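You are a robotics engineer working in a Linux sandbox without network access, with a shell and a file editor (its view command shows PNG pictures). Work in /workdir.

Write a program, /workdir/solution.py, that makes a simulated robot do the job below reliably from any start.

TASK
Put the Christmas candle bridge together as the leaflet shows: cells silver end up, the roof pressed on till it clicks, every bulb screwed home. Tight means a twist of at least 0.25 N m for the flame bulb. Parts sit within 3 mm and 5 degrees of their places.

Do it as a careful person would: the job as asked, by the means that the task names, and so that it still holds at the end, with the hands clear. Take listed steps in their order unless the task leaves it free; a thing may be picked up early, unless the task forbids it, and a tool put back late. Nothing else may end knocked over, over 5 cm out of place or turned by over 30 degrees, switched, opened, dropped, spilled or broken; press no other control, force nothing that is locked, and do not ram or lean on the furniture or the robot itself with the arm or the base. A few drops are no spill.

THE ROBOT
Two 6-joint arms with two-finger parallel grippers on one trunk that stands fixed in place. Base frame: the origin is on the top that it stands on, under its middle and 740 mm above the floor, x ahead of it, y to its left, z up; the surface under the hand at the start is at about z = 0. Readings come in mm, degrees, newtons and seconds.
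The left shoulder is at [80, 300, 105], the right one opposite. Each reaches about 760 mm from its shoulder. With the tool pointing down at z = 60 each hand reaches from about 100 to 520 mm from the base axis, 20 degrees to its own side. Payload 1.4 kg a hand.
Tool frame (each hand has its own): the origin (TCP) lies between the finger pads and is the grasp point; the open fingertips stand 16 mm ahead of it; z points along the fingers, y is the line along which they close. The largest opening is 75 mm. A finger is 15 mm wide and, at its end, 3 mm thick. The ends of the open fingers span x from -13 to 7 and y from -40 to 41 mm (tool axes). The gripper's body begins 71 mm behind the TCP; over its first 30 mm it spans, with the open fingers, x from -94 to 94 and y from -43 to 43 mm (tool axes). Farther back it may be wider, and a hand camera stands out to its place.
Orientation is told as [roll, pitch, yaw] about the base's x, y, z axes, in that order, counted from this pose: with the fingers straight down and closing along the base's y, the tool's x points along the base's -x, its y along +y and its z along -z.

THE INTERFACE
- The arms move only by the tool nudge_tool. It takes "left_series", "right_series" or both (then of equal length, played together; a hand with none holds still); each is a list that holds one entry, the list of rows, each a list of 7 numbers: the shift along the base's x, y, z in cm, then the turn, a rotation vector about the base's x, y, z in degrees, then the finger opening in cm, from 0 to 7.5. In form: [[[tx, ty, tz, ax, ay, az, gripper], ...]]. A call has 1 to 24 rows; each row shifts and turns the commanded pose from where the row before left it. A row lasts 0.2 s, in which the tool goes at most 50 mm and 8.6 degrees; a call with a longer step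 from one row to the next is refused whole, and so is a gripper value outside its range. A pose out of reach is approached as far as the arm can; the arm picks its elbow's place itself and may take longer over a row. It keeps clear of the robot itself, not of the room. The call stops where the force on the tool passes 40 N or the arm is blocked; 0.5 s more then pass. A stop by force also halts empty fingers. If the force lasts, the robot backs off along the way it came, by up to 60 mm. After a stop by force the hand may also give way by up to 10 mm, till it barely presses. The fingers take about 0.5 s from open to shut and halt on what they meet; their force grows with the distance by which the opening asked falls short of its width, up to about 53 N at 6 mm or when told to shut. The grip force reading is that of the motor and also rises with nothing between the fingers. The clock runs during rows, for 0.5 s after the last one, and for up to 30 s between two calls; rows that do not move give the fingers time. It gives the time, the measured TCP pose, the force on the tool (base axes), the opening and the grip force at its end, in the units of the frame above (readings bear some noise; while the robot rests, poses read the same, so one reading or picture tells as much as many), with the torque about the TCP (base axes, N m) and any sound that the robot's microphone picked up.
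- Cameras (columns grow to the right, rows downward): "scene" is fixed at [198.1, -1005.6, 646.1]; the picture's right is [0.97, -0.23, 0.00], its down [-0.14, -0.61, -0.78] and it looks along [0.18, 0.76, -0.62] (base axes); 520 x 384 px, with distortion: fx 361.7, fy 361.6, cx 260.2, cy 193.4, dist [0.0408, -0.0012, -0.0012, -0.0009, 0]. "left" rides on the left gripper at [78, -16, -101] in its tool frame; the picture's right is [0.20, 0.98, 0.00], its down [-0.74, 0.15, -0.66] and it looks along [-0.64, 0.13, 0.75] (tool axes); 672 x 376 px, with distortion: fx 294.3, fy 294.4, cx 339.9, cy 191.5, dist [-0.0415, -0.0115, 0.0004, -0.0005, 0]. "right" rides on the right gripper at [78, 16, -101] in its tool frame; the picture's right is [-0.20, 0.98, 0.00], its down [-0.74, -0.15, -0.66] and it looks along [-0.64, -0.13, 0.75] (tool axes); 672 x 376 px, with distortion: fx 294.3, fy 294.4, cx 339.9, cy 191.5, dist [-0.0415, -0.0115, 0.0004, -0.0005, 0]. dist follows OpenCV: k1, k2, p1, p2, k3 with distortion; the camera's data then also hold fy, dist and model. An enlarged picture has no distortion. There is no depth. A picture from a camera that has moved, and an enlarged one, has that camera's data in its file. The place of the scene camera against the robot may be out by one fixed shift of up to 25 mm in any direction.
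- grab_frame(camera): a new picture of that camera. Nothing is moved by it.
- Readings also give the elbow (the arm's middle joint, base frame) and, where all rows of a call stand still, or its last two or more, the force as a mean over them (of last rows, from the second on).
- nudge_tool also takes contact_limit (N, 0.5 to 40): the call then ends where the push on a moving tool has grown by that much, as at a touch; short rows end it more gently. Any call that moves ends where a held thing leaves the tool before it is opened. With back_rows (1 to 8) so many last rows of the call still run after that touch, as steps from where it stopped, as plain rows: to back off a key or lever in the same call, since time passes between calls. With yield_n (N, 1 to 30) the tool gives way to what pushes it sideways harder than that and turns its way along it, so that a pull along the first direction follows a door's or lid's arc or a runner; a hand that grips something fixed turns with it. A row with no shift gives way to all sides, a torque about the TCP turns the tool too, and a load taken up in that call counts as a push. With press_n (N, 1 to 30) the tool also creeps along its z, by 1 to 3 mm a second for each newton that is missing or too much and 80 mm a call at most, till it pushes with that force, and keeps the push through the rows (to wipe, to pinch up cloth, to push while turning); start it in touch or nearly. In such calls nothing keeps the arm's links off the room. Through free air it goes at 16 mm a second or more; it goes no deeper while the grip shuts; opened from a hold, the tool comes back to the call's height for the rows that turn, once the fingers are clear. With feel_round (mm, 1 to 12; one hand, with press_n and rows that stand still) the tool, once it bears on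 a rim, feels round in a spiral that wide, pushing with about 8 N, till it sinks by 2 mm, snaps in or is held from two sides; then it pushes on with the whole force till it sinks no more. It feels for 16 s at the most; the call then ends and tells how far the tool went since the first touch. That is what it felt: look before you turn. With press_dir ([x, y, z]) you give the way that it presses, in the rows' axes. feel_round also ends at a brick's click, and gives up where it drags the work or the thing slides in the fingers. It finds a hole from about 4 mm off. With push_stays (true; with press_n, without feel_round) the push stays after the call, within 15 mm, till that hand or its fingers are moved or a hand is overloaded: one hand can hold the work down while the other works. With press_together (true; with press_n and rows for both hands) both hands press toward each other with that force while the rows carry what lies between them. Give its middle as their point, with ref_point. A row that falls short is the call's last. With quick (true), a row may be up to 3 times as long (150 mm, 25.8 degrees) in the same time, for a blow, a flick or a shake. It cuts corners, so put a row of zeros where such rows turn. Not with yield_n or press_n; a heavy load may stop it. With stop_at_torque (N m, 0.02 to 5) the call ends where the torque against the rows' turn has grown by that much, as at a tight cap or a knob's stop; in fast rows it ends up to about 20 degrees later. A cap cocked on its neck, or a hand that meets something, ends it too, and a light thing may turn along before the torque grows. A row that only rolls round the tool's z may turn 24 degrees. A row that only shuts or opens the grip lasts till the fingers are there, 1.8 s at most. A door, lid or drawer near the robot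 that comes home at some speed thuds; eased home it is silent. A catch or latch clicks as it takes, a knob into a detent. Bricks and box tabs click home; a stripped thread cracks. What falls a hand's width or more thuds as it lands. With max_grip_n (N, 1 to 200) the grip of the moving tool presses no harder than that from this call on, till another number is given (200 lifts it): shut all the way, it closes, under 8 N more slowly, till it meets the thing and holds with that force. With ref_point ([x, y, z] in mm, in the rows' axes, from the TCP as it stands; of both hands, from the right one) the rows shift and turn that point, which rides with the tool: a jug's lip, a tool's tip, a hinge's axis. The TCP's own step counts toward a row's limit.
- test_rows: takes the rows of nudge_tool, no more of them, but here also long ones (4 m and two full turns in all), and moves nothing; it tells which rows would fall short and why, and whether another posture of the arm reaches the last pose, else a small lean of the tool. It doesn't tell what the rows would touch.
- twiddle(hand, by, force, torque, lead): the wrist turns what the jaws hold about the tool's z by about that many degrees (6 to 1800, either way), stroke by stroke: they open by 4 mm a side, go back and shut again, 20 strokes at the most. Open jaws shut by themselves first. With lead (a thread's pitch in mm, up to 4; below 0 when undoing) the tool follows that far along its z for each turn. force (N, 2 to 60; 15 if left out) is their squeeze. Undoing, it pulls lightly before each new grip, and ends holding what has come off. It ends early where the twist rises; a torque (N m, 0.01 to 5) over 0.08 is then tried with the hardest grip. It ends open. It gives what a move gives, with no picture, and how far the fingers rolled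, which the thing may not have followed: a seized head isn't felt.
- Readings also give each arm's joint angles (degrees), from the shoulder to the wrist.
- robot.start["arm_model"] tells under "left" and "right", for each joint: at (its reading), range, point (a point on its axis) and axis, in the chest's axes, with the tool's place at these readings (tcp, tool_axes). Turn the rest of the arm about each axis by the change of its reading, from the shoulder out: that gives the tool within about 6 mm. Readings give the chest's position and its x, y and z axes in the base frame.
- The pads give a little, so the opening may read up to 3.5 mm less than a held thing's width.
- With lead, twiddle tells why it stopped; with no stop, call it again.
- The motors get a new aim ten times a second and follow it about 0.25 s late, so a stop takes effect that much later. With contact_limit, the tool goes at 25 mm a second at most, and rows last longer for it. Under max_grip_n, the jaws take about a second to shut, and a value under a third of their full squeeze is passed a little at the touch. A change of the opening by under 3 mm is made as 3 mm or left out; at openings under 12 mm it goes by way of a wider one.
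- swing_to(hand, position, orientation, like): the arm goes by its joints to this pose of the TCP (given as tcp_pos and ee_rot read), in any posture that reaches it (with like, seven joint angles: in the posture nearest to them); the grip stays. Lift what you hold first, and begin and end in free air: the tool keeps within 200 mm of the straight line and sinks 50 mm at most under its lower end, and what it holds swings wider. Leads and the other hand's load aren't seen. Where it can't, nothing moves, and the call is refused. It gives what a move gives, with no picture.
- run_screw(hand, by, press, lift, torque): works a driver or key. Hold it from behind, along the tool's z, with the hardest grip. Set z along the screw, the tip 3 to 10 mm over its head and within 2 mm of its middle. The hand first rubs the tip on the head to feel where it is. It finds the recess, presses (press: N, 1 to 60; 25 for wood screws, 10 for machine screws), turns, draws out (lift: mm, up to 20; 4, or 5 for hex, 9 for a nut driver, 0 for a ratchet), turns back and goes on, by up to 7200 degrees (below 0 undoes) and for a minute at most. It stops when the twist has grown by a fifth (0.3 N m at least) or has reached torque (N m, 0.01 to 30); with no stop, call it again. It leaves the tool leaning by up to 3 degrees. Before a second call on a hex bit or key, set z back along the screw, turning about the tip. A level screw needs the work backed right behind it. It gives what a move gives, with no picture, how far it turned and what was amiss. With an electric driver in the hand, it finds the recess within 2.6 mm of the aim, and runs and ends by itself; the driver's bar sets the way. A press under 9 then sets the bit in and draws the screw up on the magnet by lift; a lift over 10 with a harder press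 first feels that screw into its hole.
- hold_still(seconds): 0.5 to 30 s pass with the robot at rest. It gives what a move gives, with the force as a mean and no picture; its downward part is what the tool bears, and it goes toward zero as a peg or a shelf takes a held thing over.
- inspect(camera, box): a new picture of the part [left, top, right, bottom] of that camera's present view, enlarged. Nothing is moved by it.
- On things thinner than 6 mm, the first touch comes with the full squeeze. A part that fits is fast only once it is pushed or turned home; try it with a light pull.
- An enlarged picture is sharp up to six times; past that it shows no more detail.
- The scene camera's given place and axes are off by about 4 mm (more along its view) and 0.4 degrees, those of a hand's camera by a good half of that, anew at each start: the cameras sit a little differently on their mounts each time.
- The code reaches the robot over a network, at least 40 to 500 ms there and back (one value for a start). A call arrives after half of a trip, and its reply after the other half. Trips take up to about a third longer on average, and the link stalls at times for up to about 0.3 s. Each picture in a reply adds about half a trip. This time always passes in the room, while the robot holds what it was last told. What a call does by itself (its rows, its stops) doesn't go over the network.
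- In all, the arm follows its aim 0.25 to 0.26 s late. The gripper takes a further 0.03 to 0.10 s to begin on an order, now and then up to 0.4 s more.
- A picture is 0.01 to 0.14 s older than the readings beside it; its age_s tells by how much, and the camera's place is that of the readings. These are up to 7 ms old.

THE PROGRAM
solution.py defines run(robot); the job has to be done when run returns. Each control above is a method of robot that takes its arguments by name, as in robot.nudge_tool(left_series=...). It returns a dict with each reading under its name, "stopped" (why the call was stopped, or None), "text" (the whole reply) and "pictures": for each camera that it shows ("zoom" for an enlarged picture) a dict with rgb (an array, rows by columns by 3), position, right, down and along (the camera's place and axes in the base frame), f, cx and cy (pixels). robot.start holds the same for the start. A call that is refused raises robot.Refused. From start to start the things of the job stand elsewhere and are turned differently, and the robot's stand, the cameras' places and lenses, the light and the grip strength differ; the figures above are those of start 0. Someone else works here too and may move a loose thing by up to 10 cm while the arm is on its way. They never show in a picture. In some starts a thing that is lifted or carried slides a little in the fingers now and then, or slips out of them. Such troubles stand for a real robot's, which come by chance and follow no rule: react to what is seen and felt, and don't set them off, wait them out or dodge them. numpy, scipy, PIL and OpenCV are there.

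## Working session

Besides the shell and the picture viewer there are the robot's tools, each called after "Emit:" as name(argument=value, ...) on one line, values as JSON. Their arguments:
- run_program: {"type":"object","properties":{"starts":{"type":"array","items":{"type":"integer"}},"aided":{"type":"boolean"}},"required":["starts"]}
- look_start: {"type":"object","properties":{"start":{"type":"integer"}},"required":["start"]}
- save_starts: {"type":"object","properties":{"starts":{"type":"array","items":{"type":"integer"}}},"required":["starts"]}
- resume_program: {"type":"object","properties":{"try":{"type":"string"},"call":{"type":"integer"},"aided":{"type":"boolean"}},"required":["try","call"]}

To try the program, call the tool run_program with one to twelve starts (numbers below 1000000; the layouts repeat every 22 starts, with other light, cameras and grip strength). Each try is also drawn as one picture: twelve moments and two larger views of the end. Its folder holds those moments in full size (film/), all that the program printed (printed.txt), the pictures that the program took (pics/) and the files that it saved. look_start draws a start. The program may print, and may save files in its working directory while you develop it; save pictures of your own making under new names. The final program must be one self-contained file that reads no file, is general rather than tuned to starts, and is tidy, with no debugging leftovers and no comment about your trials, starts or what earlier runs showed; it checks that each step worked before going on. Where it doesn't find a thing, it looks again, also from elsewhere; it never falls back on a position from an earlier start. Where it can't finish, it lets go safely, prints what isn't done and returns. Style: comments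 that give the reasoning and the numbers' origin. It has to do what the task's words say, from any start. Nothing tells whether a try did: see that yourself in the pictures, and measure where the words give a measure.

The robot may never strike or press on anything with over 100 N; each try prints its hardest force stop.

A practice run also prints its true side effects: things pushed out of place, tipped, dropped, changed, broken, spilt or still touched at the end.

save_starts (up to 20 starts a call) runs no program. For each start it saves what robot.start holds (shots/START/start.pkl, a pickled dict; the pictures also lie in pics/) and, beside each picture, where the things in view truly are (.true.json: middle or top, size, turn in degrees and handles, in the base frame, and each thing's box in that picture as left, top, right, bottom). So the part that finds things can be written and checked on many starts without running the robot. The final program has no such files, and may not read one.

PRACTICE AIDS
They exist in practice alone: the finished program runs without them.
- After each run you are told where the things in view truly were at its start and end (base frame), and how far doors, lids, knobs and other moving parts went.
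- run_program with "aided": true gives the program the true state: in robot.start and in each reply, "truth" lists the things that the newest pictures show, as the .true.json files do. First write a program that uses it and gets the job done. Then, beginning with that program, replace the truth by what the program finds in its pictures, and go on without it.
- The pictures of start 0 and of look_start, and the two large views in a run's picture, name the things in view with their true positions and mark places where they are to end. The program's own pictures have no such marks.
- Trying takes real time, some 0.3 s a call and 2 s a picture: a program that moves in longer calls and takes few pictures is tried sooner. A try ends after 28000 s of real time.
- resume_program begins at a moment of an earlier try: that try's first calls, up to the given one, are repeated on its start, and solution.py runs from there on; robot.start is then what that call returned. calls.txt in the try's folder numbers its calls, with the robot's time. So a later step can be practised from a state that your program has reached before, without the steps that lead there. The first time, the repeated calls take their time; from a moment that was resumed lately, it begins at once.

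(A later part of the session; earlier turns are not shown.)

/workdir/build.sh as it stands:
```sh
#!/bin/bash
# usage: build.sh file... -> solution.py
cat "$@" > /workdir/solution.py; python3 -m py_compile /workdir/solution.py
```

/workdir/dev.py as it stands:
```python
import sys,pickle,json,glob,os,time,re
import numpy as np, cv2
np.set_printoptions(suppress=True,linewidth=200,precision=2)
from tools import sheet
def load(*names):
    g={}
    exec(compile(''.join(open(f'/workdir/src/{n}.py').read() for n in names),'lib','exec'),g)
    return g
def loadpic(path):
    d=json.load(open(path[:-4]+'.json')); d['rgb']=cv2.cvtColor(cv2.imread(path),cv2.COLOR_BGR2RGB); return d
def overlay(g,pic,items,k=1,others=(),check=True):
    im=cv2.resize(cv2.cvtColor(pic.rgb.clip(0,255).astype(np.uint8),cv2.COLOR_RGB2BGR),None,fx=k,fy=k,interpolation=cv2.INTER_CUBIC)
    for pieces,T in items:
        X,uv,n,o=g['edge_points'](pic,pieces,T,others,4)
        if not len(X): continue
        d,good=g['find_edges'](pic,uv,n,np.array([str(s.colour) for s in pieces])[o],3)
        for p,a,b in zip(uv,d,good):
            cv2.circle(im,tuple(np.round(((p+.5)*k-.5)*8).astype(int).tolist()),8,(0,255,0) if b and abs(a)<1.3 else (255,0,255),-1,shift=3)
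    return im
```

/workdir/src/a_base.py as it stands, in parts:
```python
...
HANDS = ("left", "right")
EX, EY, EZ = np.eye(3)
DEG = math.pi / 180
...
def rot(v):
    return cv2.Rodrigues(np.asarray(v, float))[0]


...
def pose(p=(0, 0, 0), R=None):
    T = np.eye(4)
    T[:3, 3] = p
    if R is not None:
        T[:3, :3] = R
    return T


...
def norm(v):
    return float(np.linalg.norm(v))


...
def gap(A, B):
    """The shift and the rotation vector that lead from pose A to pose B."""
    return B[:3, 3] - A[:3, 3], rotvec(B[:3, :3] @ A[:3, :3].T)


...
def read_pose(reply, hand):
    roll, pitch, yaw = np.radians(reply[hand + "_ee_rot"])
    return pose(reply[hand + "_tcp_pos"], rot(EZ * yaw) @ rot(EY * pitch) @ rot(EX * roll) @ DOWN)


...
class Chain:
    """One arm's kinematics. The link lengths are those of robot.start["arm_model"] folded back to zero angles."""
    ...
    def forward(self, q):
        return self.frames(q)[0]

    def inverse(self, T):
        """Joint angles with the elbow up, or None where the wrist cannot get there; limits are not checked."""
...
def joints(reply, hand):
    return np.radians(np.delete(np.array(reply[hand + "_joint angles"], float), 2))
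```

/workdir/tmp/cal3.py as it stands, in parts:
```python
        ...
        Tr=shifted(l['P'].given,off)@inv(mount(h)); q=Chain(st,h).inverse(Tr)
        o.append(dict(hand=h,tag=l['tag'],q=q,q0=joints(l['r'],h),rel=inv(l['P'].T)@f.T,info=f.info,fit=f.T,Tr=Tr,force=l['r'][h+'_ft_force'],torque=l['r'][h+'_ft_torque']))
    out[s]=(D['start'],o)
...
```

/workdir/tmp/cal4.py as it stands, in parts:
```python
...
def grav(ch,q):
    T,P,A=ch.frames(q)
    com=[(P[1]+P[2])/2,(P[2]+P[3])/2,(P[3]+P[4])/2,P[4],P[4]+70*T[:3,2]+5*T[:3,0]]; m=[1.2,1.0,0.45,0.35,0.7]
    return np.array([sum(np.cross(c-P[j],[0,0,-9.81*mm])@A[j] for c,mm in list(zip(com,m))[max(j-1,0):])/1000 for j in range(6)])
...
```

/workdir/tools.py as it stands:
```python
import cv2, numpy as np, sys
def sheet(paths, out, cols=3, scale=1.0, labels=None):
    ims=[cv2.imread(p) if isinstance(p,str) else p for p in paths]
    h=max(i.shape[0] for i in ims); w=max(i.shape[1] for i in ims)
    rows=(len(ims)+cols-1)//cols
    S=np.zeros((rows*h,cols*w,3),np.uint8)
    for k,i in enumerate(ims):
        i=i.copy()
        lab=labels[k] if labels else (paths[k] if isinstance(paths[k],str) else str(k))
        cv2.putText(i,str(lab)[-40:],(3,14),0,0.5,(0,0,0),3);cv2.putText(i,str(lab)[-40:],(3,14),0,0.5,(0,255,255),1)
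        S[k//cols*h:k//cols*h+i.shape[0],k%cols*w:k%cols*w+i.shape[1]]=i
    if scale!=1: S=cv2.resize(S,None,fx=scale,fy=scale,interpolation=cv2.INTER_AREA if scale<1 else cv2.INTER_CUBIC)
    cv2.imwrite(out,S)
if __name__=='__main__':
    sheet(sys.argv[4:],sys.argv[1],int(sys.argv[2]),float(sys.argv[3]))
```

View /workdir/tmp/a.png

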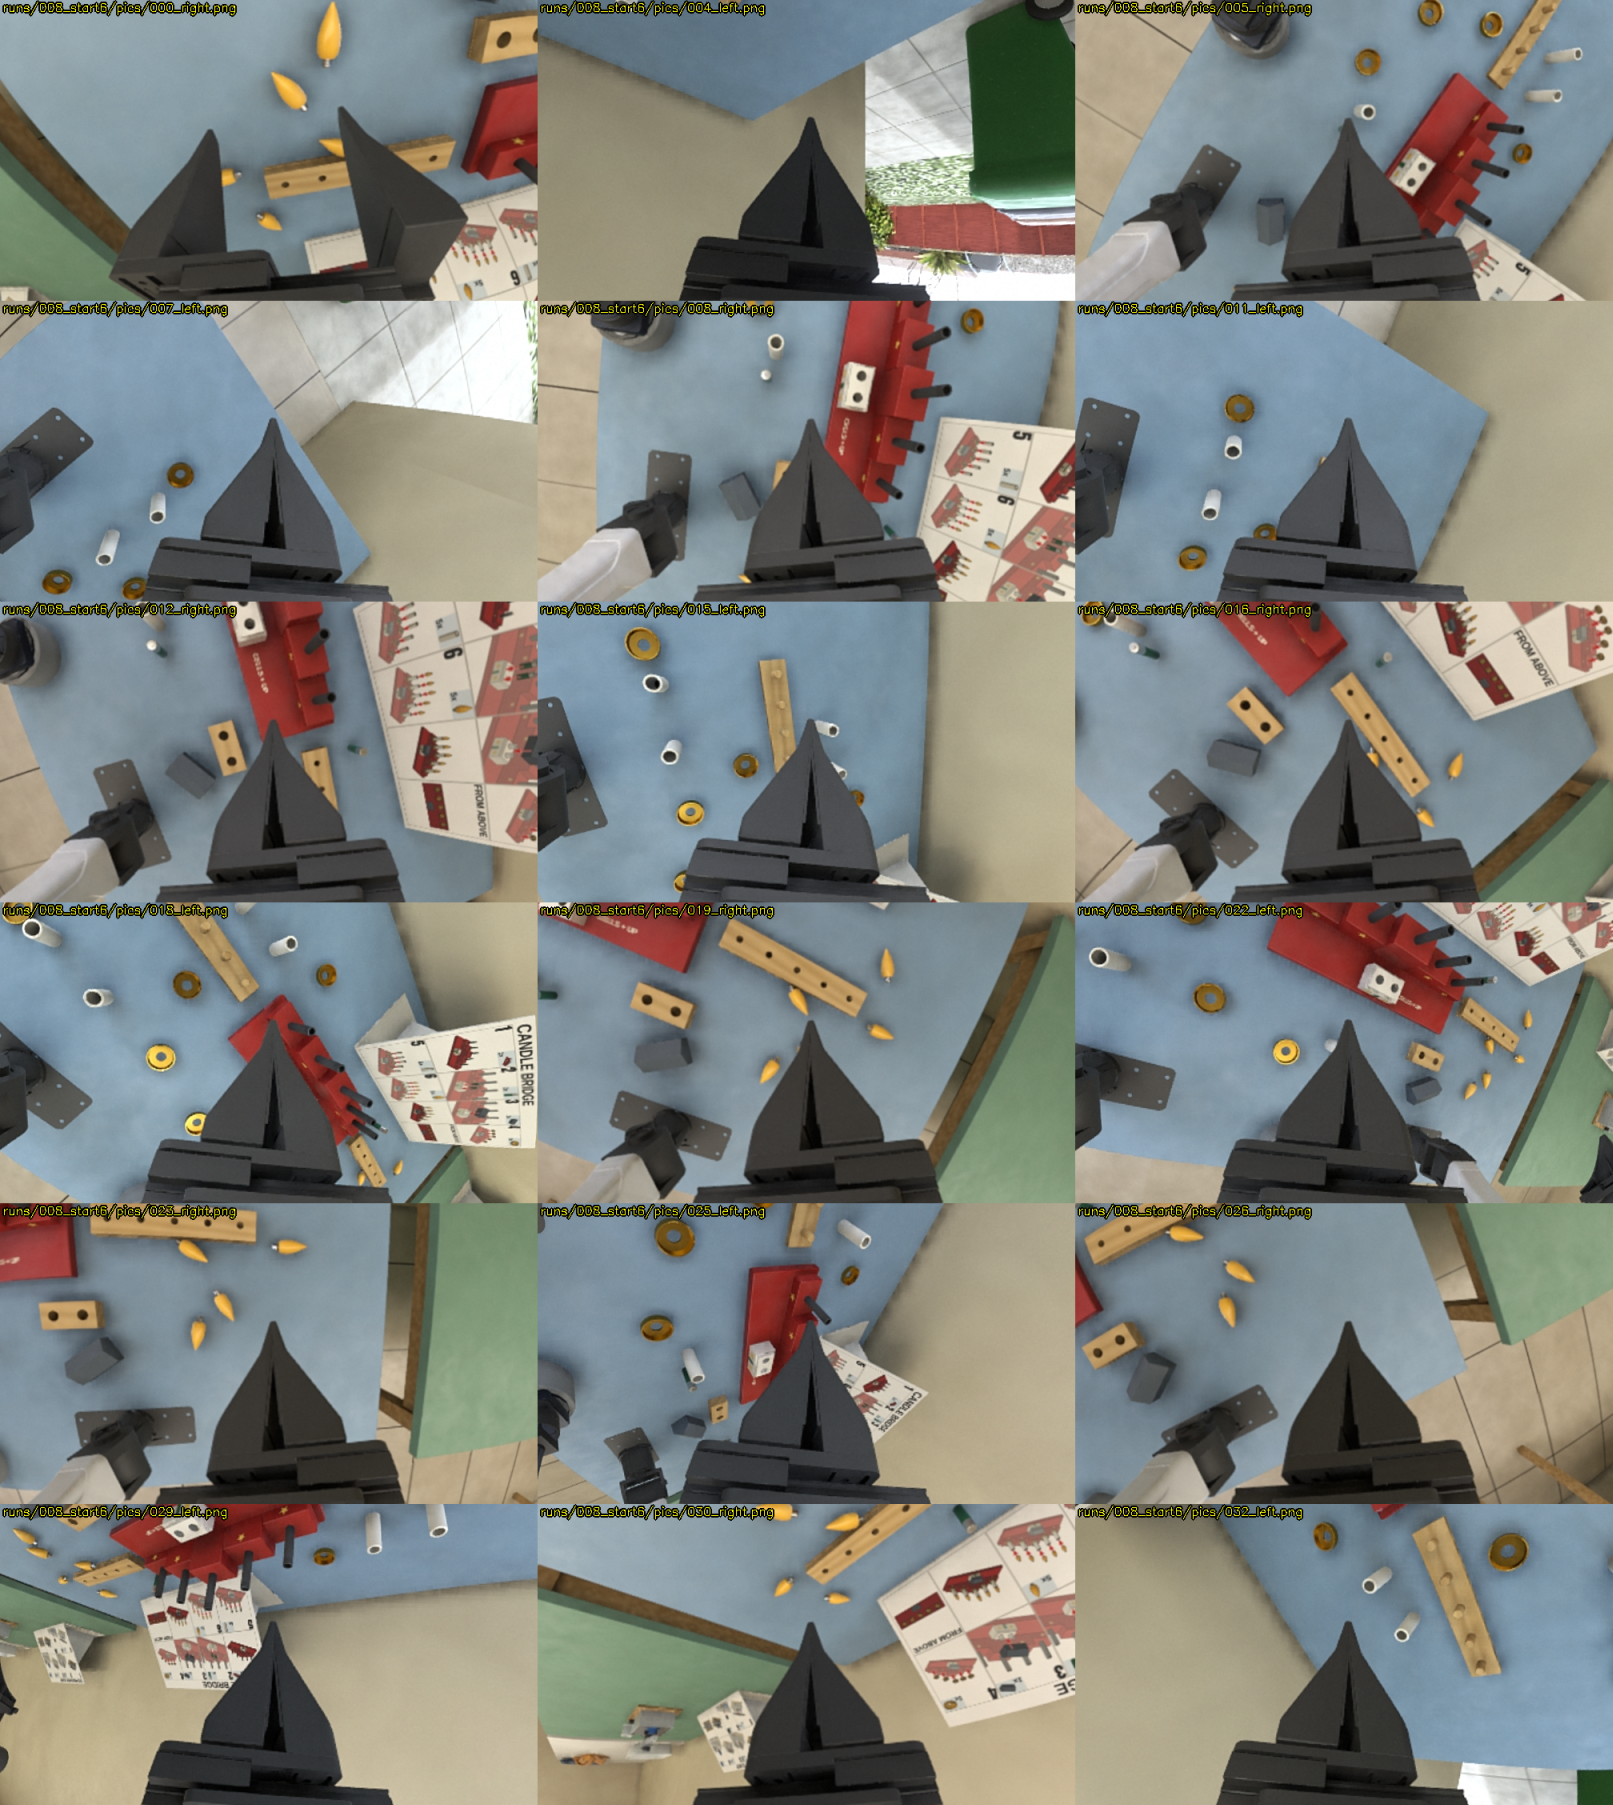

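```bash
cd /workdir && sed -n 1,60p tmp/cal6.py; grep -n "def grav" -A14 tmp/cal4.py
cat > tmp/fric.py <<'EOF'

import pickle
def run(robot):
    st={'r':robot.start}; ch={h:Chain(robot.start,h) for h in HANDS}; log=[]
    cmd={h:read_pose(robot.start,h) for h in HANDS}
    def play(paths,g,still,tag=''):
        R={}
        for h,Ts in paths.items():
            Ts=[cmd[h]]+Ts
            R[h]=[[*(gap(A,B)[0]/10),*np.degrees(gap(A,B)[1]),g] for A,B in zip(Ts,Ts[1:])]
            cmd[h]=Ts[-1]
        n=max(map(len,R.values()))+still
        for h in R: R[h]+=[[0,0,0,0,0,0,g]]*(n-len(R[h]))
        for i in range(0,n,24):
            st['r']=robot.nudge_tool(**{h+'_series':[R[h][i:i+24]] for h in R})
            if st['r']['stopped']: print('STOP',st['r']['stopped'])
        log.append(dict(tag=tag,cmd=dict(cmd),r={k:v for k,v in st['r'].items() if k!='pictures'}))
    def jpath(h,q1):
        q0=ch[h].inverse(cmd[h])
        for n in range(1,200):
            Ts=[ch[h].forward(q0+(q1-q0)*s) for s in np.linspace(0,1,n+1)]
            if all(norm(gap(A,B)[0])<48 and norm(gap(A,B)[1])<8.4*DEG for A,B in zip(Ts,Ts[1:])): return Ts[1:]
    P={}
    for h in HANDS:
        T=cmd[h]; q=joints(st['r'],h); out=rot(EZ*ch[h].sign*q[0])
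        P[h]=[pose(T[:3,3]+[0,0,12*i],rot(out@-EY*3.2*i*DEG)@T[:3,:3]) for i in range(1,11)]
    play(P,7.5,0)
    step=np.radians([.12,.12,.15,.4,.4,.4])
    for k,Q in enumerate(([-30,10,85,65,90,0],[-50,35,50,50,70,60],[-70,-15,105,80,105,-60])):
        q=np.radians(Q)
        play({h:jpath(h,q) for h in HANDS},2,3,'arrive')
        play({h:[] for h in HANDS},2,5,'wait')
        for s in [1]*10+[-1]*20+[1]*14:
            q=q+s*step
            play({h:[ch[h].forward(q)] for h in HANDS},2,1,f'step{k}')
    pickle.dump(dict(log=log,start={k:v for k,v in robot.start.items() if k!='pictures'}),open('log.pkl','wb'))
EOF
./build.sh src/a_base.py tmp/fric.py
```

```text
from cal4 import *
GR.update(rng=1,len=5,lat=4)
def run2(s,h,groups,show=True):
    st,o=OBS[s]; ch=Chain(st,h); o=[l for l in o if l['hand']==h]
    prev=o[0]['q']
    for l in o:
        l['tau']=grav(ch,l['q']); l['qm']=np.radians([0,25,73,82,90,0]); l['dirn']=np.tanh((l['q']-prev)/(0.5*DEG)); prev=l['q']
        l['W']=np.linalg.cholesky(np.linalg.inv(np.linalg.inv(l['info'])+np.diag([.3**2]*3+[(.03*DEG)**2]*3))).T
    B=pose([*{6:(408.9,-38.5),7:(409,-305),16:(409,0)}[s],0]); M=mount(h)
    def unpack(x):
        P={};i=0
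        for k in groups: P[k]=x[i:i+GR[k]]; i+=GR[k]
        return P
    def errs(x):
        P=unpack(x); E=[]; d=P.get('len',np.zeros(5))
        ch.SHOULDER,ch.UPPER,ch.FORE,ch.WRIST=20+d[0],264+d[1],(-60+d[2],245+d[3]),74+d[4]
        for l in o:
            rel=l['rel'].copy(); rel[2,3]*=1+P.get('rng',[0])[0]/100
            E.append(np.concatenate(gap(B,predict(ch,l,P)@M@rel)))
        return np.array(E)
    n=sum(GR[k] for k in groups); x=np.zeros(n); W=np.array([l['W'] for l in o]); F=lambda x:np.einsum('nij,nj->ni',W,errs(x)).ravel()
    pw=np.concatenate([np.full(GR[k],dict(grav=4,sin=1,back=4,len=.3,scale=1).get(k,0.1)) for k in groups])**2
    if 'base' in groups: pw[:2]=1e-4
    for it in range(3):
        f=F(x); J=np.array([(F(x+0.01*e)-f)/0.01 for e in np.eye(n)]).T; dx=np.zeros(n)
        for k in range(6):
            w=1/np.sqrt(1+(f+J@dx)**2/4) if it else np.ones(len(f)); dx=-np.linalg.solve((J*w[:,None]).T@J+np.diag(pw),J.T@(w*f)+pw*x)
        x+=dx
    r=type('R',(),dict(x=x,cost=np.sum(4*(np.sqrt(1+F(x)**2/4)-1))))
    E=errs(r.x); print(s,h,groups[3:],'cost %.0f'%r.cost,'mad',(1.48*np.median(abs(E),0)*[1,1,1,57,57,57]).round(2))
    if show: print('   ',{k:v.round(2).tolist() for k,v in unpack(r.x).items()})
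    return o,E
if __name__=='__main__':
  for s,h in ((6,'left'),(7,'right'),(16,'left'),(16,'right')):
    b=['base','off','tool']
    for e in ([],['back'],['back','grav'],['back','grav','rng'],['back','grav','len'],['back','grav','sin']):
        run2(s,h,b+e,e==['back','grav','rng'])
3:def grav(ch,q):
4-    T,P,A=ch.frames(q)
5-    com=[(P[1]+P[2])/2,(P[2]+P[3])/2,(P[3]+P[4])/2,P[4],P[4]+70*T[:3,2]+5*T[:3,0]]; m=[1.2,1.0,0.45,0.35,0.7]
6-    return np.array([sum(np.cross(c-P[j],[0,0,-9.81*mm])@A[j] for c,mm in list(zip(com,m))[max(j-1,0):])/1000 for j in range(6)])
7-def tw(v): return pose(v[:3],rot(np.array(v[3:])*DEG))
8-GR=dict(base=6,off=6,tool=6,grav=4,scale=6,sin=12,back=6,len=0,world=3)
9-def predict(ch,l,P):
10-    q=l['q']; z=lambda k:P.get(k,np.zeros(GR[k]))
11-    dq=z('off')+np.r_[0,z('grav'),0]*l['tau']+z('scale')*(q-l['qm'])+z('sin')[:6]*np.sin(q)+z('sin')[6:]*np.cos(q)+z('back')*l['dirn']
12-    F=pose(ch.foot)
13-    return F@tw(z('base'))@inv(F)@ch.forward(q+dq*DEG)@tw(z('tool'))
14-def run(s,h,groups,show=False,xy=None):
15-    st,o=OBS[s]; ch=Chain(st,h); o=[l for l in o if l['hand']==h]
16-    if not o: return
17-    prev=o[0]['q']
```

Emit:
run_program(starts=[6,7])

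```text
start 6: the program ran to its end; ended at 179 s after 139 calls; force stops 0; side effects: none; picture: runs/009_start6/film.png
truly, at the start (base frame, mm): drip dish middle [213.0, 450.0, 6.0], turned -1.0 degrees; candle sleeve middle [221.0, 396.0, 31.0], turned -154.0 degrees; drip dish middle [173.0, 58.0, 6.0], turned -112.0 degrees; candle sleeve middle [465.0, 291.0, 31.0], turned 160.0 degrees; drip dish middle [539.0, 110.0, 6.0], turned -63.0 degrees; candle sleeve middle [476.0, 207.0, 31.0], turned 107.0 degrees; drip dish middle [318.0, 248.0, 6.0], turned 131.0 degrees; candle sleeve middle [209.0, -15.0, 31.0], turned -143.0 degrees; drip dish middle [213.0, 188.0, 6.0], turned 73.0 degrees; candle sleeve middle [217.0, 302.0, 31.0], turned -135.0 degrees; green cell middle [201.0, -58.0, 25.0], turned 17.0 degrees; green cell middle [465.0, -294.0, 25.0], turned 86.0 degrees; flame bulb middle [356.0, -568.0, 10.0], turned -88.0 degrees; flame bulb middle [265.0, -462.0, 10.0], turned -151.0 degrees; flame bulb middle [461.0, -529.0, 10.0], turned 30.0 degrees; flame bulb middle [347.0, -416.0, 10.0], turned -125.0 degrees
truly, at the end (base frame, mm): drip dish middle [213.0, 450.0, 6.0], turned -1.0 degrees; candle sleeve middle [221.0, 396.0, 31.0], turned -154.0 degrees; drip dish middle [173.0, 58.0, 6.0], turned -112.0 degrees; candle sleeve middle [465.0, 291.0, 31.0], turned 160.0 degrees; drip dish middle [539.0, 110.0, 6.0], turned -63.0 degrees; candle sleeve middle [476.0, 207.0, 31.0], turned 107.0 degrees; drip dish middle [318.0, 248.0, 6.0], turned 131.0 degrees; candle sleeve middle [209.0, -15.0, 31.0], turned -143.0 degrees; drip dish middle [213.0, 188.0, 6.0], turned 73.0 degrees; candle sleeve middle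 [217.0, 302.0, 31.0], turned -135.0 degrees; green cell middle [201.0, -58.0, 25.0], turned 17.0 degrees; green cell middle [465.0, -294.0, 25.0], turned 86.0 degrees; flame bulb middle [265.0, -462.0, 10.0], turned -151.0 degrees; flame bulb middle [461.0, -529.0, 10.0], turned 30.0 degrees; flame bulb middle [347.0, -416.0, 10.0], turned -125.0 degrees; flame bulb middle [222.0, -418.0, 10.0], turned 168.0 degrees

start 7: the program ran to its end; ended at 172 s after 139 calls; force stops 0; side effects: none; picture: runs/009_start7/film.png
truly, at the start (base frame, mm): drip dish middle [262.0, 169.0, 6.0], turned -91.0 degrees; candle sleeve middle [333.0, 53.0, 31.0], turned 41.0 degrees; drip dish middle [262.0, -260.0, 6.0], turned 167.0 degrees; candle sleeve middle [249.0, 94.0, 31.0], turned -99.0 degrees; drip dish middle [146.0, 130.0, 6.0], turned 51.0 degrees; candle sleeve middle [193.0, -89.0, 31.0], turned 73.0 degrees; drip dish middle [383.0, 239.0, 6.0], turned 56.0 degrees; candle sleeve middle [459.0, 156.0, 31.0], turned -178.0 degrees; drip dish middle [262.0, -75.0, 6.0], turned -87.0 degrees; candle sleeve middle [451.0, 75.0, 31.0], turned 133.0 degrees; green cell middle [188.0, -305.0, 25.0], turned -105.0 degrees; green cell middle [154.0, -429.0, 25.0], turned -136.0 degrees; flame bulb middle [301.0, -747.0, 10.0], turned -89.0 degrees; flame bulb middle [283.0, -628.0, 10.0], turned -42.0 degrees; flame bulb middle [445.0, -686.0, 10.0], turned -131.0 degrees; flame bulb middle [335.0, -540.0, 10.0], turned -40.0 degrees
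truly, at the end (base frame, mm): drip dish middle [262.0, 169.0, 6.0], turned -91.0 degrees; candle sleeve middle [333.0, 53.0, 31.0], turned 41.0 degrees; drip dish middle [262.0, -260.0, 6.0], turned 167.0 degrees; candle sleeve middle [249.0, 94.0, 31.0], turned -99.0 degrees; drip dish middle [146.0, 130.0, 6.0], turned 51.0 degrees; drip dish middle [383.0, 239.0, 6.0], turned 56.0 degrees; candle sleeve middle [459.0, 156.0, 31.0], turned -178.0 degrees; candle sleeve middle [451.0, 75.0, 31.0], turned 133.0 degrees; green cell middle [188.0, -305.0, 25.0], turned -105.0 degrees; green cell middle [154.0, -429.0, 25.0], turned -136.0 degrees; flame bulb middle [301.0, -747.0, 10.0], turned -89.0 degrees; flame bulb middle [283.0, -628.0, 10.0], turned -42.0 degrees; flame bulb middle [445.0, -686.0, 10.0], turned -131.0 degrees; flame bulb middle [335.0, -540.0, 10.0], turned -40.0 degrees; flame bulb middle [387.0, -818.0, 10.0], turned 160.0 degrees; cottage roof middle [126.0, -557.0, 21.0], turned 44.0 degrees
```

```bash
cd /workdir && cat > tmp/fric_a.py <<'EOF'
from dev import *
import matplotlib; matplotlib.use('Agg'); import matplotlib.pyplot as plt
g=load('a_base'); globals().update(g)
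from cal4 import grav
fig,ax=plt.subplots(4,6,figsize=(18,10))
for row,(s,h) in enumerate([(6,'left'),(6,'right'),(7,'left'),(7,'right')]):
    D=pickle.load(open(f'runs/009_start{s}/log.pkl','rb')); ch=Chain(D['start'],h)
    for k in range(3):
        L=[l for l in D['log'] if l['tag']==f'step{k}']
        qc=np.degrees([ch.inverse(l['cmd'][h]) for l in L]); qm=np.degrees([ch.inverse(read_pose(l['r'],h)) for l in L])
        for j in range(6): ax[row,j].plot(qc[:,j]-qc[0,j],qm[:,j]-qc[0,j],'.-'); ax[row,j].grid(True)
        e=qm-qc
        print(s,h,k,'up',e[-1],'down',e[29],'tau',grav(ch,np.radians(qc[0])))
        if k==0:
            A=[l for l in D['log'] if l['tag'] in('arrive','wait')]
            print('   wait drift',[ (np.degrees(joints(b['r'],h)-joints(a['r'],h))).round(1).tolist() for a,b in zip(A[::2],A[1::2])][0], 'F',L[9]['r'][h+'_ft_force'],L[29]['r'][h+'_ft_force'],L[9]['r'][h+'_ft_torque'],L[29]['r'][h+'_ft_torque'])
plt.tight_layout(); plt.savefig('tmp/a.png',dpi=70)
EOF
./py tmp/fric_a.py
```

```text
Traceback (most recent call last):
  File "/workdir/tmp/fric_a.py", line 2, in <module>
    import matplotlib; matplotlib.use('Agg'); import matplotlib.pyplot as plt
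    ^^^^^^^^^^^^^^^^^
ModuleNotFoundError: No module named 'matplotlib'
```

```bash
cd /workdir && cat >> tools.py <<'EOF'

def plot(series,w=300,h=220,title='',dots=True):
    """series: list of (x,y)"""
    im=np.full((h,w,3),255,np.uint8); X=np.concatenate([np.asarray(s[0],float) for s in series]); Y=np.concatenate([np.asarray(s[1],float) for s in series])
    x0,x1,y0,y1=X.min(),X.max()+1e-9,Y.min(),Y.max()+1e-9
    cols=[(200,0,0),(0,140,0),(0,0,220),(0,150,200),(180,0,180),(120,120,0),(0,0,0)]
    f=lambda x,y:np.c_[35+(np.asarray(x)-x0)/(x1-x0)*(w-45),h-20-(np.asarray(y)-y0)/(y1-y0)*(h-40)].astype(np.int32)
    if y0<0<y1: cv2.polylines(im,[f([x0,x1],[0,0])],False,(200,200,200))
    for k,(x,y) in enumerate(series):
        P=f(x,y); cv2.polylines(im,[P],False,cols[k%7],1,cv2.LINE_AA)
        if dots:
            for p in P: cv2.circle(im,tuple(p.tolist()),1,cols[k%7],-1)
    for t,p in((f'{y1:.3g}',(0,28)),(f'{y0:.3g}',(0,h-20)),(f'{x0:.3g}',(35,h-4)),(f'{x1:.3g}',(w-45,h-4)),(title,(90,12))): cv2.putText(im,t,p,0,0.38,(0,0,0),1,cv2.LINE_AA)
    return im
EOF
python3 - <<'EOF'
import re
s=open('/workdir/tools.py').read()
i=s.index("if __name__"); j=s.index("def plot")
open('/workdir/tools.py','w').write(s[:i]+s[j:]+s[i:j])
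EOF
cat > tmp/fric_a.py <<'EOF'
from dev import *
from tools import plot
g=load('a_base'); globals().update(g)
from cal4 import grav
ims=[]
for row,(s,h) in enumerate([(6,'left'),(6,'right'),(7,'left'),(7,'right')]):
    D=pickle.load(open(f'runs/009_start{s}/log.pkl','rb')); ch=Chain(D['start'],h); S=[[] for j in range(6)]
    for k in range(3):
        L=[l for l in D['log'] if l['tag']==f'step{k}']
        qc=np.degrees([ch.inverse(l['cmd'][h]) for l in L]); qm=np.degrees([ch.inverse(read_pose(l['r'],h)) for l in L])
        for j in range(6): S[j].append((qc[:,j]-qc[0,j],qm[:,j]-qc[0,j]))
        e=qm-qc
        print(s,h,k,'up',e[-1],'down',e[29],'tau',grav(ch,np.radians(qc[0])))
        if k==0:
            A=[l for l in D['log'] if l['tag'] in('arrive','wait')]
            print('   wait drift',[ (np.degrees(joints(b['r'],h)-joints(a['r'],h))).round(1).tolist() for a,b in zip(A[::2],A[1::2])][0], 'F',L[9]['r'][h+'_ft_force'],L[29]['r'][h+'_ft_force'],L[9]['r'][h+'_ft_torque'],L[29]['r'][h+'_ft_torque'])
    if row in(0,3): ims+=[plot(x,title=f'{s}{h} J{j+1}') for j,x in enumerate(S)]
sheet(ims,'tmp/a.png',6,0.9,labels=['']*12)
EOF
./py tmp/fric_a.py
```

```text
6 left 0 up [-0.08 -0.01  0.04 -0.59 -0.47 -0.27] down [0.13 0.16 0.01 0.69 0.66 0.42] tau [ 0.    6.74  5.33  0.43 -0.    0.  ]
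   wait drift [0.0, 0.0, 0.1, 0.0, 0.0, 0.0] F [0.3, 0.1, 1.1] [0.5, -0.3, -0.8] [-0.01, -0.03, 0.0] [-0.01, 0.07, 0.04]
6 left 1 up [-0.12 -0.67  0.95 -1.2  -0.48 -0.42] down [0.13 0.14 0.34 0.69 0.68 0.62] tau [ 0.   10.26  5.64  0.94  0.14 -0.02]
6 left 2 up [-0.36  0.09 -0.2  -0.34 -0.71 -0.71] down [-0.26  0.03  0.05  0.51  0.05  0.05] tau [ 0.    2.96  5.02  0.21 -0.15  0.01]
6 right 0 up [-0.03 -0.15 -0.03 -0.48 -0.14 -0.5 ] down [-0.06  0.44 -0.12  0.75  0.33  0.52] tau [ 0.    6.74  5.33  0.43 -0.    0.  ]
   wait drift [0.0, 0.0, 0.0, 0.0, 0.0, 0.0] F [0.8, -0.8, 2.2] [0.9, -0.5, -1.3] [0.02, -0.01, 0.04] [0.01, 0.01, 0.01]
6 right 1 up [-0.08 -0.01 -0.5  -0.23 -0.44 -0.79] down [0.03 0.17 0.03 0.63 0.41 0.83] tau [ 0.   10.26  5.64  0.94  0.14 -0.02]
6 right 2 up [-0.16  0.06 -0.12 -0.57 -0.66 -0.54] down [-0.13  0.13 -0.09  0.51  0.4   0.28] tau [ 0.    2.96  5.02  0.21 -0.15  0.01]
7 left 0 up [ 0.02 -0.13  0.13 -0.45 -0.2  -0.36] down [-0.12  0.22 -0.05  0.42  0.29  0.12] tau [ 0.    6.74  5.33  0.43 -0.    0.  ]
   wait drift [0.0, 0.0, 0.0, 0.0, 0.0, 0.0] F [0.2, 0.0, 0.9] [3.7, 1.4, 1.3] [-0.02, -0.02, -0.05] [0.04, 0.05, 0.04]
7 left 1 up [-0.12 -0.26  0.08 -0.58 -0.56 -0.46] down [ 0.09 -0.13  0.81  0.12  0.63  0.5 ] tau [ 0.   10.26  5.64  0.94  0.14 -0.02]
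7 left 2 up [ 0.2  -0.03 -0.35 -0.18 -0.42 -0.42] down [-0.06  0.22 -0.09  0.53  0.38  0.37] tau [ 0.    2.96  5.02  0.21 -0.15  0.01]
7 right 0 up [-0.28 -0.12 -0.04 -0.3  -0.77 -0.56] down [-0.11  0.13  0.15  0.59  0.41  0.3 ] tau [ 0.    6.74  5.33  0.43 -0.    0.  ]
   wait drift [0.0, 0.0, 0.0, 0.0, 0.0, 0.0] F [-1.8, -0.9, 0.5] [-0.7, 0.5, -1.6] [-0.03, -0.08, 0.01] [0.03, 0.09, -0.04]
7 right 1 up [ 0.07 -0.23  0.3  -0.75 -0.21 -0.36] down [-0.04 -0.01  0.64  0.06  0.4   0.68] tau [ 0.   10.26  5.64  0.94  0.14 -0.02]
7 right 2 up [ 0.06 -0.13 -0.08 -0.45 -0.58 -0.33] down [ 0.03  0.37 -0.17  0.72  0.43  0.57] tau [ 0.    2.96  5.02  0.21 -0.15  0.01]
```

View /workdir/tmp/a.png

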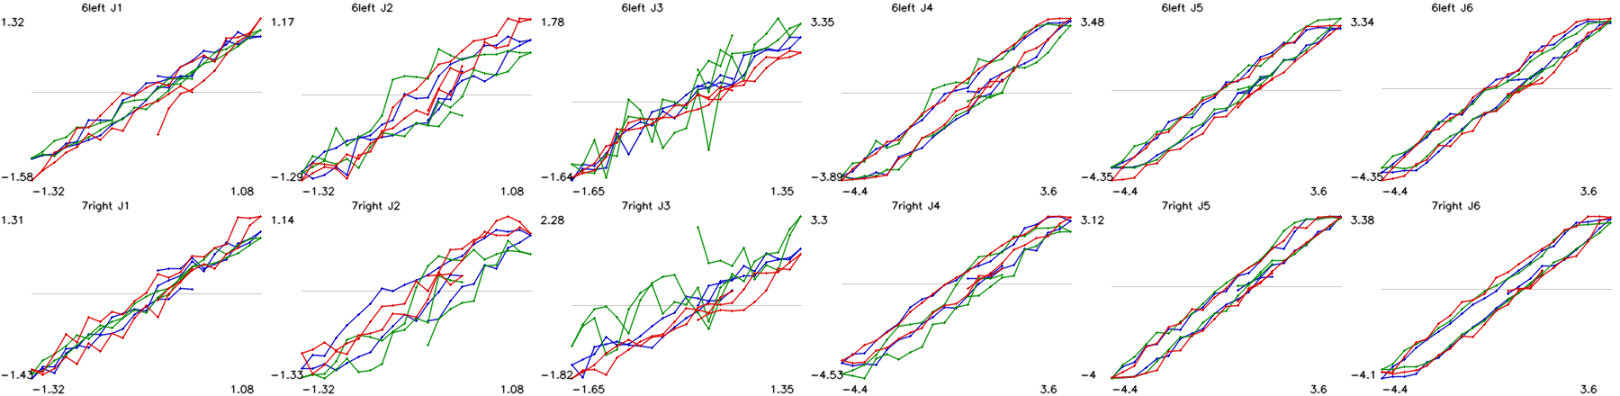

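```bash
cd /workdir && cat > tmp/fric_b.py <<'EOF'
from dev import *
from tools import plot
g=load('a_base'); globals().update(g)
ims=[]
for row,(s,h) in enumerate([(6,'left'),(7,'right')]):
    D=pickle.load(open(f'runs/009_start{s}/log.pkl','rb')); ch=Chain(D['start'],h); S=[[] for j in range(6)];C=[[] for j in range(6)];E=[[] for j in range(6)]
    for k in range(3):
        L=[l for l in D['log'] if l['tag']==f'step{k}']
        qc=np.degrees([ch.inverse(l['cmd'][h]) for l in L]); qm=np.degrees([joints(l['r'],h) for l in L])
        e=np.array([np.concatenate(gap(l['cmd'][h],read_pose(l['r'],h))) for l in L])*[1,1,1,57.3,57.3,57.3]
        f=np.array([np.concatenate(gap(ch.forward(joints(l['r'],h)),read_pose(l['r'],h))) for l in L])*[1,1,1,57.3,57.3,57.3]
        print(s,h,k,'read-FK mean',f.mean(0),'sd',f.std(0))
        for j in range(6): S[j].append((np.arange(len(L)),qm[:,j]-qc[:,j])); C[j].append((np.arange(len(L)),e[:,j]))
    ims+=[plot(x,title=f'{s}{h} J{j+1} meas-cmd') for j,x in enumerate(S)]+[plot(x,title=f'{s}{h} cart{j+1} meas-cmd') for j,x in enumerate(C)]
sheet(ims,'tmp/a.png',6,0.9,labels=['']*24)
EOF
./py tmp/fric_b.py
```

```text
6 left 0 read-FK mean [-0.02 -0.01  0.09  0.    0.    0.01] sd [0.22 0.23 0.27 0.05 0.06 0.05]
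6 left 1 read-FK mean [ 0.03 -0.    0.02  0.    0.01 -0.01] sd [0.24 0.25 0.31 0.05 0.04 0.05]
6 left 2 read-FK mean [-0.01 -0.03 -0.02 -0.01  0.    0.  ] sd [0.21 0.18 0.2  0.06 0.04 0.05]
7 right 0 read-FK mean [-0.03 -0.02 -0.01 -0.    0.02 -0.  ] sd [0.19 0.21 0.27 0.05 0.06 0.06]
7 right 1 read-FK mean [ 0.01 -0.02  0.14 -0.01 -0.01 -0.01] sd [0.21 0.26 0.37 0.05 0.05 0.04]
7 right 2 read-FK mean [ 0.01 -0.03  0.07 -0.    0.   -0.01] sd [0.19 0.16 0.21 0.06 0.04 0.05]
```

View /workdir/tmp/a.png

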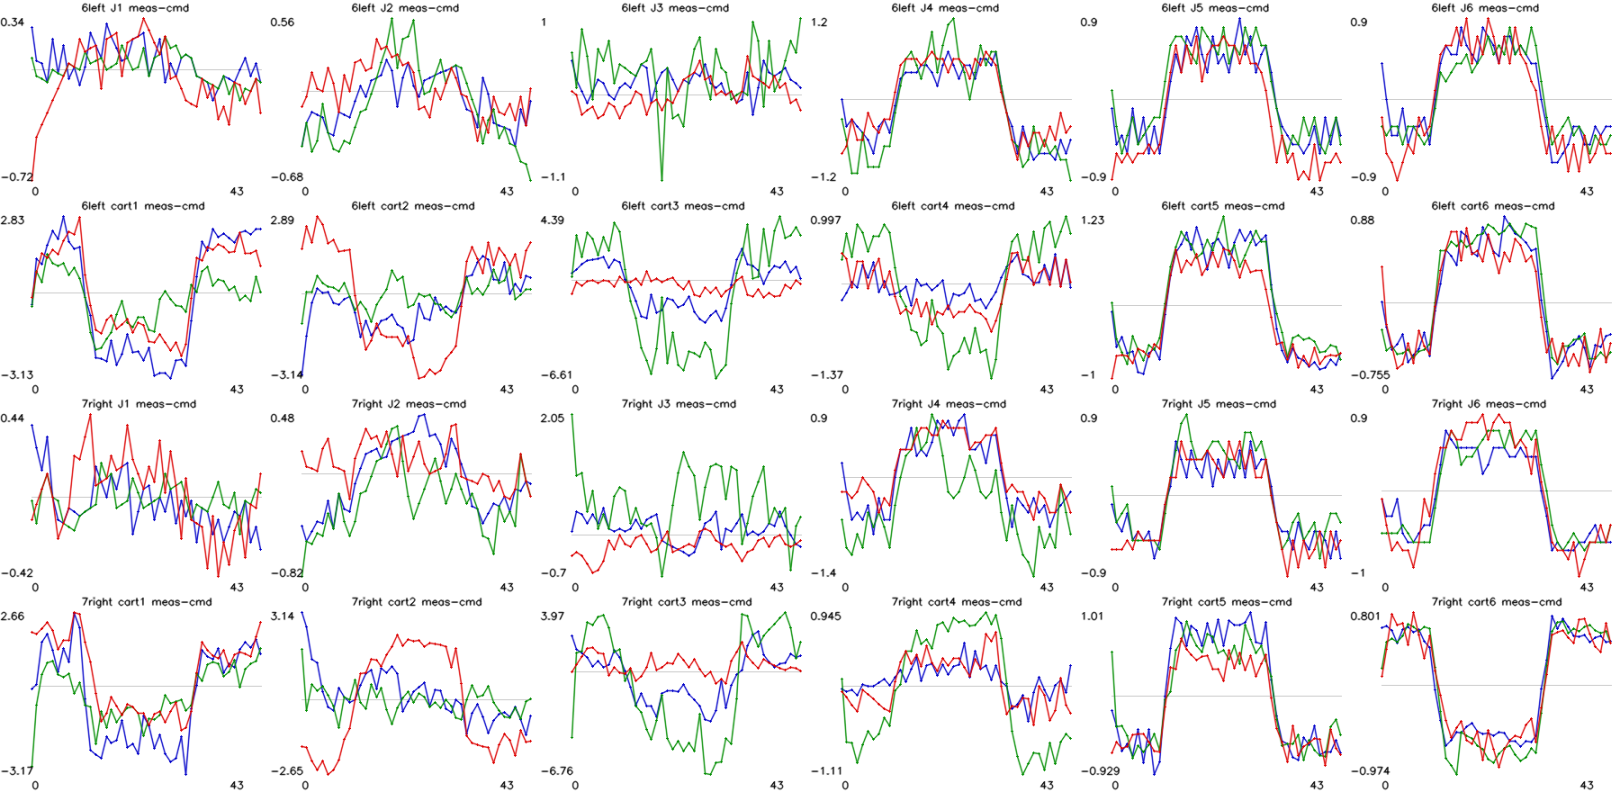

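```bash
cd /workdir
cat tmp/fing.py; cat shapefit.py; grep -n "def mount" -A6 tmp/cal3.py; ./py - <<'EOF'
from dev import *
D=pickle.load(open('runs/008_start6/log.pkl','rb'))
L=[l for l in D['log'] if l['hand']=='right'][-5:]
ims=[cv2.resize(cv2.cvtColor(l['pic']['rgb'],cv2.COLOR_RGB2BGR)[120:376,120:600],None,fx=1.6,fy=1.6,interpolation=cv2.INTER_CUBIC) for l in (L[0],L[1],L[2],L[4])]
ims=[(255*(i/255.)**0.6).astype(np.uint8) for i in ims]
sheet(ims,'tmp/a.png',2)
EOF
```

```text
from dev import *
from shapefit import targets,resid
g=load('a_base','b_track','c_things'); globals().update(g)
from cal3 import mount
F0=dict(z0=16,a0=5,b0=-5,t0=3,z1=-10,a1=7,b1=-25,t1=7,z2=-50,a2=10,b2=-56,t2=24,z3=-68,a3=11,b3=-70,t3=24,gap=0,w0=0)
def model(P,gap):
    out=[]
    for s in (-1,1):
        sec=[[(x,s*(gap/2+P['gap']+y),P[f'z{i}']) for x in (P[f'a{i}'],P[f'b{i}']) for y in (0,P[f't{i}'])] for i in range(4)]
        out+=[Solid(sec[0]+sec[1],'dark'),Solid(sec[1]+sec[2]+sec[3],'dark')]
    return out
V=[]
for l in pickle.load(open('runs/008_start6/log.pkl','rb'))['log'][-14:]: V.append(dict(P=Picture(l['pic']),h=l['hand'],gap=l['r'][l['hand']+'_finger_gap'],key=(6,l['hand'])))
for s in range(7,22):
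    st=pickle.load(open(f'shots/{s}/start.pkl','rb'))
    for h in HANDS: V.append(dict(P=Picture(st['pictures'][h]),h=h,gap=st[h+'_finger_gap'],key=(s,h)))
print([v['gap'] for v in V[:14]])
for v in V: v['P'].T=mount(v['h']); v['P'].covered[300:]=1
keys=sorted({v['key'] for v in V}); Ts={k:np.eye(4) for k in keys}; P=dict(F0); free=['a0','b0','t0','z1','a1','b1','t1','z2','a2','b2','t2','gap','z0']
pr=spread(2,0.25)
for it,reach in enumerate((10,8,6,4,3,3,3,3)):
    if it<4:
        for k in keys:
            v=[v for v in V if v['key']==k][-1]; Ts[k]=fit_edges([(v['P'],[])],model(P,v['gap']),np.eye(4),pr,(12,8,reach,reach),3).T
    n=len(free)+6*len(keys); H=np.eye(n)*0.02; b=np.zeros(n); b[:len(free)]=0.02*np.array([P[k]-F0[k] for k in free]); rr=[]
    for v in V:
        p=v['P']; T=Ts[v['key']]; S=model(P,v['gap']); tg,o=targets(g,p,S,T,(),reach,3); r=resid(p,S,T,tg,o); J=np.zeros((len(r),n)); rr.append(r)
        for i,k in enumerate(free): J[:,i]=(resid(p,model({**P,k:P[k]+.05},v['gap']),T,tg,o)-r)/.05
        j=len(free)+6*keys.index(v['key'])
        for i,e in enumerate(np.diag([.05]*3+[3e-4]*3)): J[:,j+i]=(resid(p,S,pose(T[:3,3]+e[:3],rot(e[3:])@T[:3,:3]),tg,o)-r)/e.sum()
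        w=1/(1+(r/(reach*.3))**2)**2/0.16/(1+len(r)/40); H+=(J*w[:,None]).T@J; b+=J.T@(w*r)
    for i,k in enumerate(keys):
        j=len(free)+6*i; H[j:j+6,j:j+6]+=pr; b[j:j+6]+=pr@np.concatenate(gap(np.eye(4),Ts[k]))
    x=-np.linalg.solve(H,b)
    for i,k in enumerate(free): P[k]+=x[i]
    for i,k in enumerate(keys): e=x[len(free)+6*i:][:6]; Ts[k]=pose(Ts[k][:3,3]+e[:3],rot(e[3:])@Ts[k][:3,:3])
print(np.median(abs(np.concatenate(rr))),{k:round(float(P[k]),1) for k in free})
for h in HANDS:
    E=np.array([np.r_[Ts[k][:3,3],rotvec(Ts[k][:3,:3])/DEG] for k in keys if k[1]==h]); print(h,E.mean(0),E.std(0))
sheet([overlay(g,v['P'],[(model(P,v['gap']),Ts[v['key']])],1.5)[170:,120:900] for v in (V[4],V[7],V[10],V[13])],'tmp/a.png',2)
from dev import *
def targets(g,p,S,T,others=(),reach=3,sp=3):
    X,uv,n,o=g['edge_points'](p,S,T,others,sp)
    if not len(X): return uv,o
    d,good=g['find_edges'](p,uv,n,np.array([str(s.colour) for s in S])[o],reach)
    return (uv+d[:,None]*n)[good],o[good]
def resid(p,S,T,tg,o):
    r=np.zeros(len(tg))
    for k in np.unique(o):
        C=p.outline(S[k].corners,T)
        if C is None: continue
        u=p.pixels(C); s=np.roll(u,-1,0)-u; L=np.linalg.norm(s,axis=1); ok=L>1e-3; n=np.c_[s[ok,1],-s[ok,0]]/L[ok,None]
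        r[o==k]=(tg[o==k]@n.T-(u[ok]*n).sum(1)).max(1)
    return r
def bundle(g,model,P,free,V,iters=4,scale=0.6,reach=3,sp=3):
    """V: list of dict(P=pic,fit=T,prior=6x6 (optional),others)"""
    P=dict(P); pose,rot,gap=g['pose'],g['rot'],g['gap']
    for it in range(iters):
        S=model(P); Sd=[model({**P,k:P[k]+0.05}) for k in free]
        H=np.eye(len(free))*1e-3; b=np.zeros(len(free)); keep=[]; rr=[]
        for l in V:
            p,T=l['P'],l['fit']; l.setdefault('T0',T); tg,o=targets(g,p,S,T,l.get('others',()),reach,sp)
            if len(tg)<10: continue
            r=resid(p,S,T,tg,o); rr.append(r)
            A=np.array([(resid(p,s,T,tg,o)-r)/0.05 for s in Sd]).T
            E=np.diag([.05]*3+[3e-4]*3)
            B=np.array([(resid(p,S,pose(T[:3,3]+e[:3],rot(e[3:])@T[:3,:3]),tg,o)-r)/e.sum() for e in E]).T
            w=1/(1+(r/scale)**2)**2/0.16/(1+len(r)/40); pr=l.get('prior',np.diag([1e-3]*3+[10.]*3)); away=np.concatenate(gap(l['T0'],T))*('prior' in l)
            Bi=np.linalg.inv((B*w[:,None]).T@B+pr); AB=(A*w[:,None]).T@B; gb=B.T@(w*r)+pr@away
            H+=(A*w[:,None]).T@A-AB@Bi@AB.T; b+=A.T@(w*r)-AB@Bi@gb; keep.append((l,Bi,AB,gb))
        x=-np.linalg.solve(H,b)*1.3
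        for k,v in zip(free,x): P[k]+=v
        for l,Bi,AB,gb in keep:
            e=-Bi@(gb+AB.T@x); T=l['fit']; l['fit']=pose(T[:3,3]+e[:3],rot(e[3:])@T[:3,:3])
        rr=np.concatenate(rr)
    print('med',np.median(abs(rr)).round(3),' '.join(f'{k}={P[k]:.2f}({s:.2f})' for k,s in zip(free,np.sqrt(np.diag(np.linalg.inv(H))))))
    return P
3:def mount(h):
4-    s=1 if h=='right' else -1
5-    R=np.array([[-0.203*s,-0.7386,-0.6429],[0.9792,-0.1531*s,-0.1333*s],[0,-0.6565,0.7543]]); u,_,v=np.linalg.svd(R)
6-    return pose([78.2,16.2*s,-100.17 if s>0 else -101.14],u@v)
7-if __name__=='__main__':
8-  out={}
9-  S=model(B1)
```

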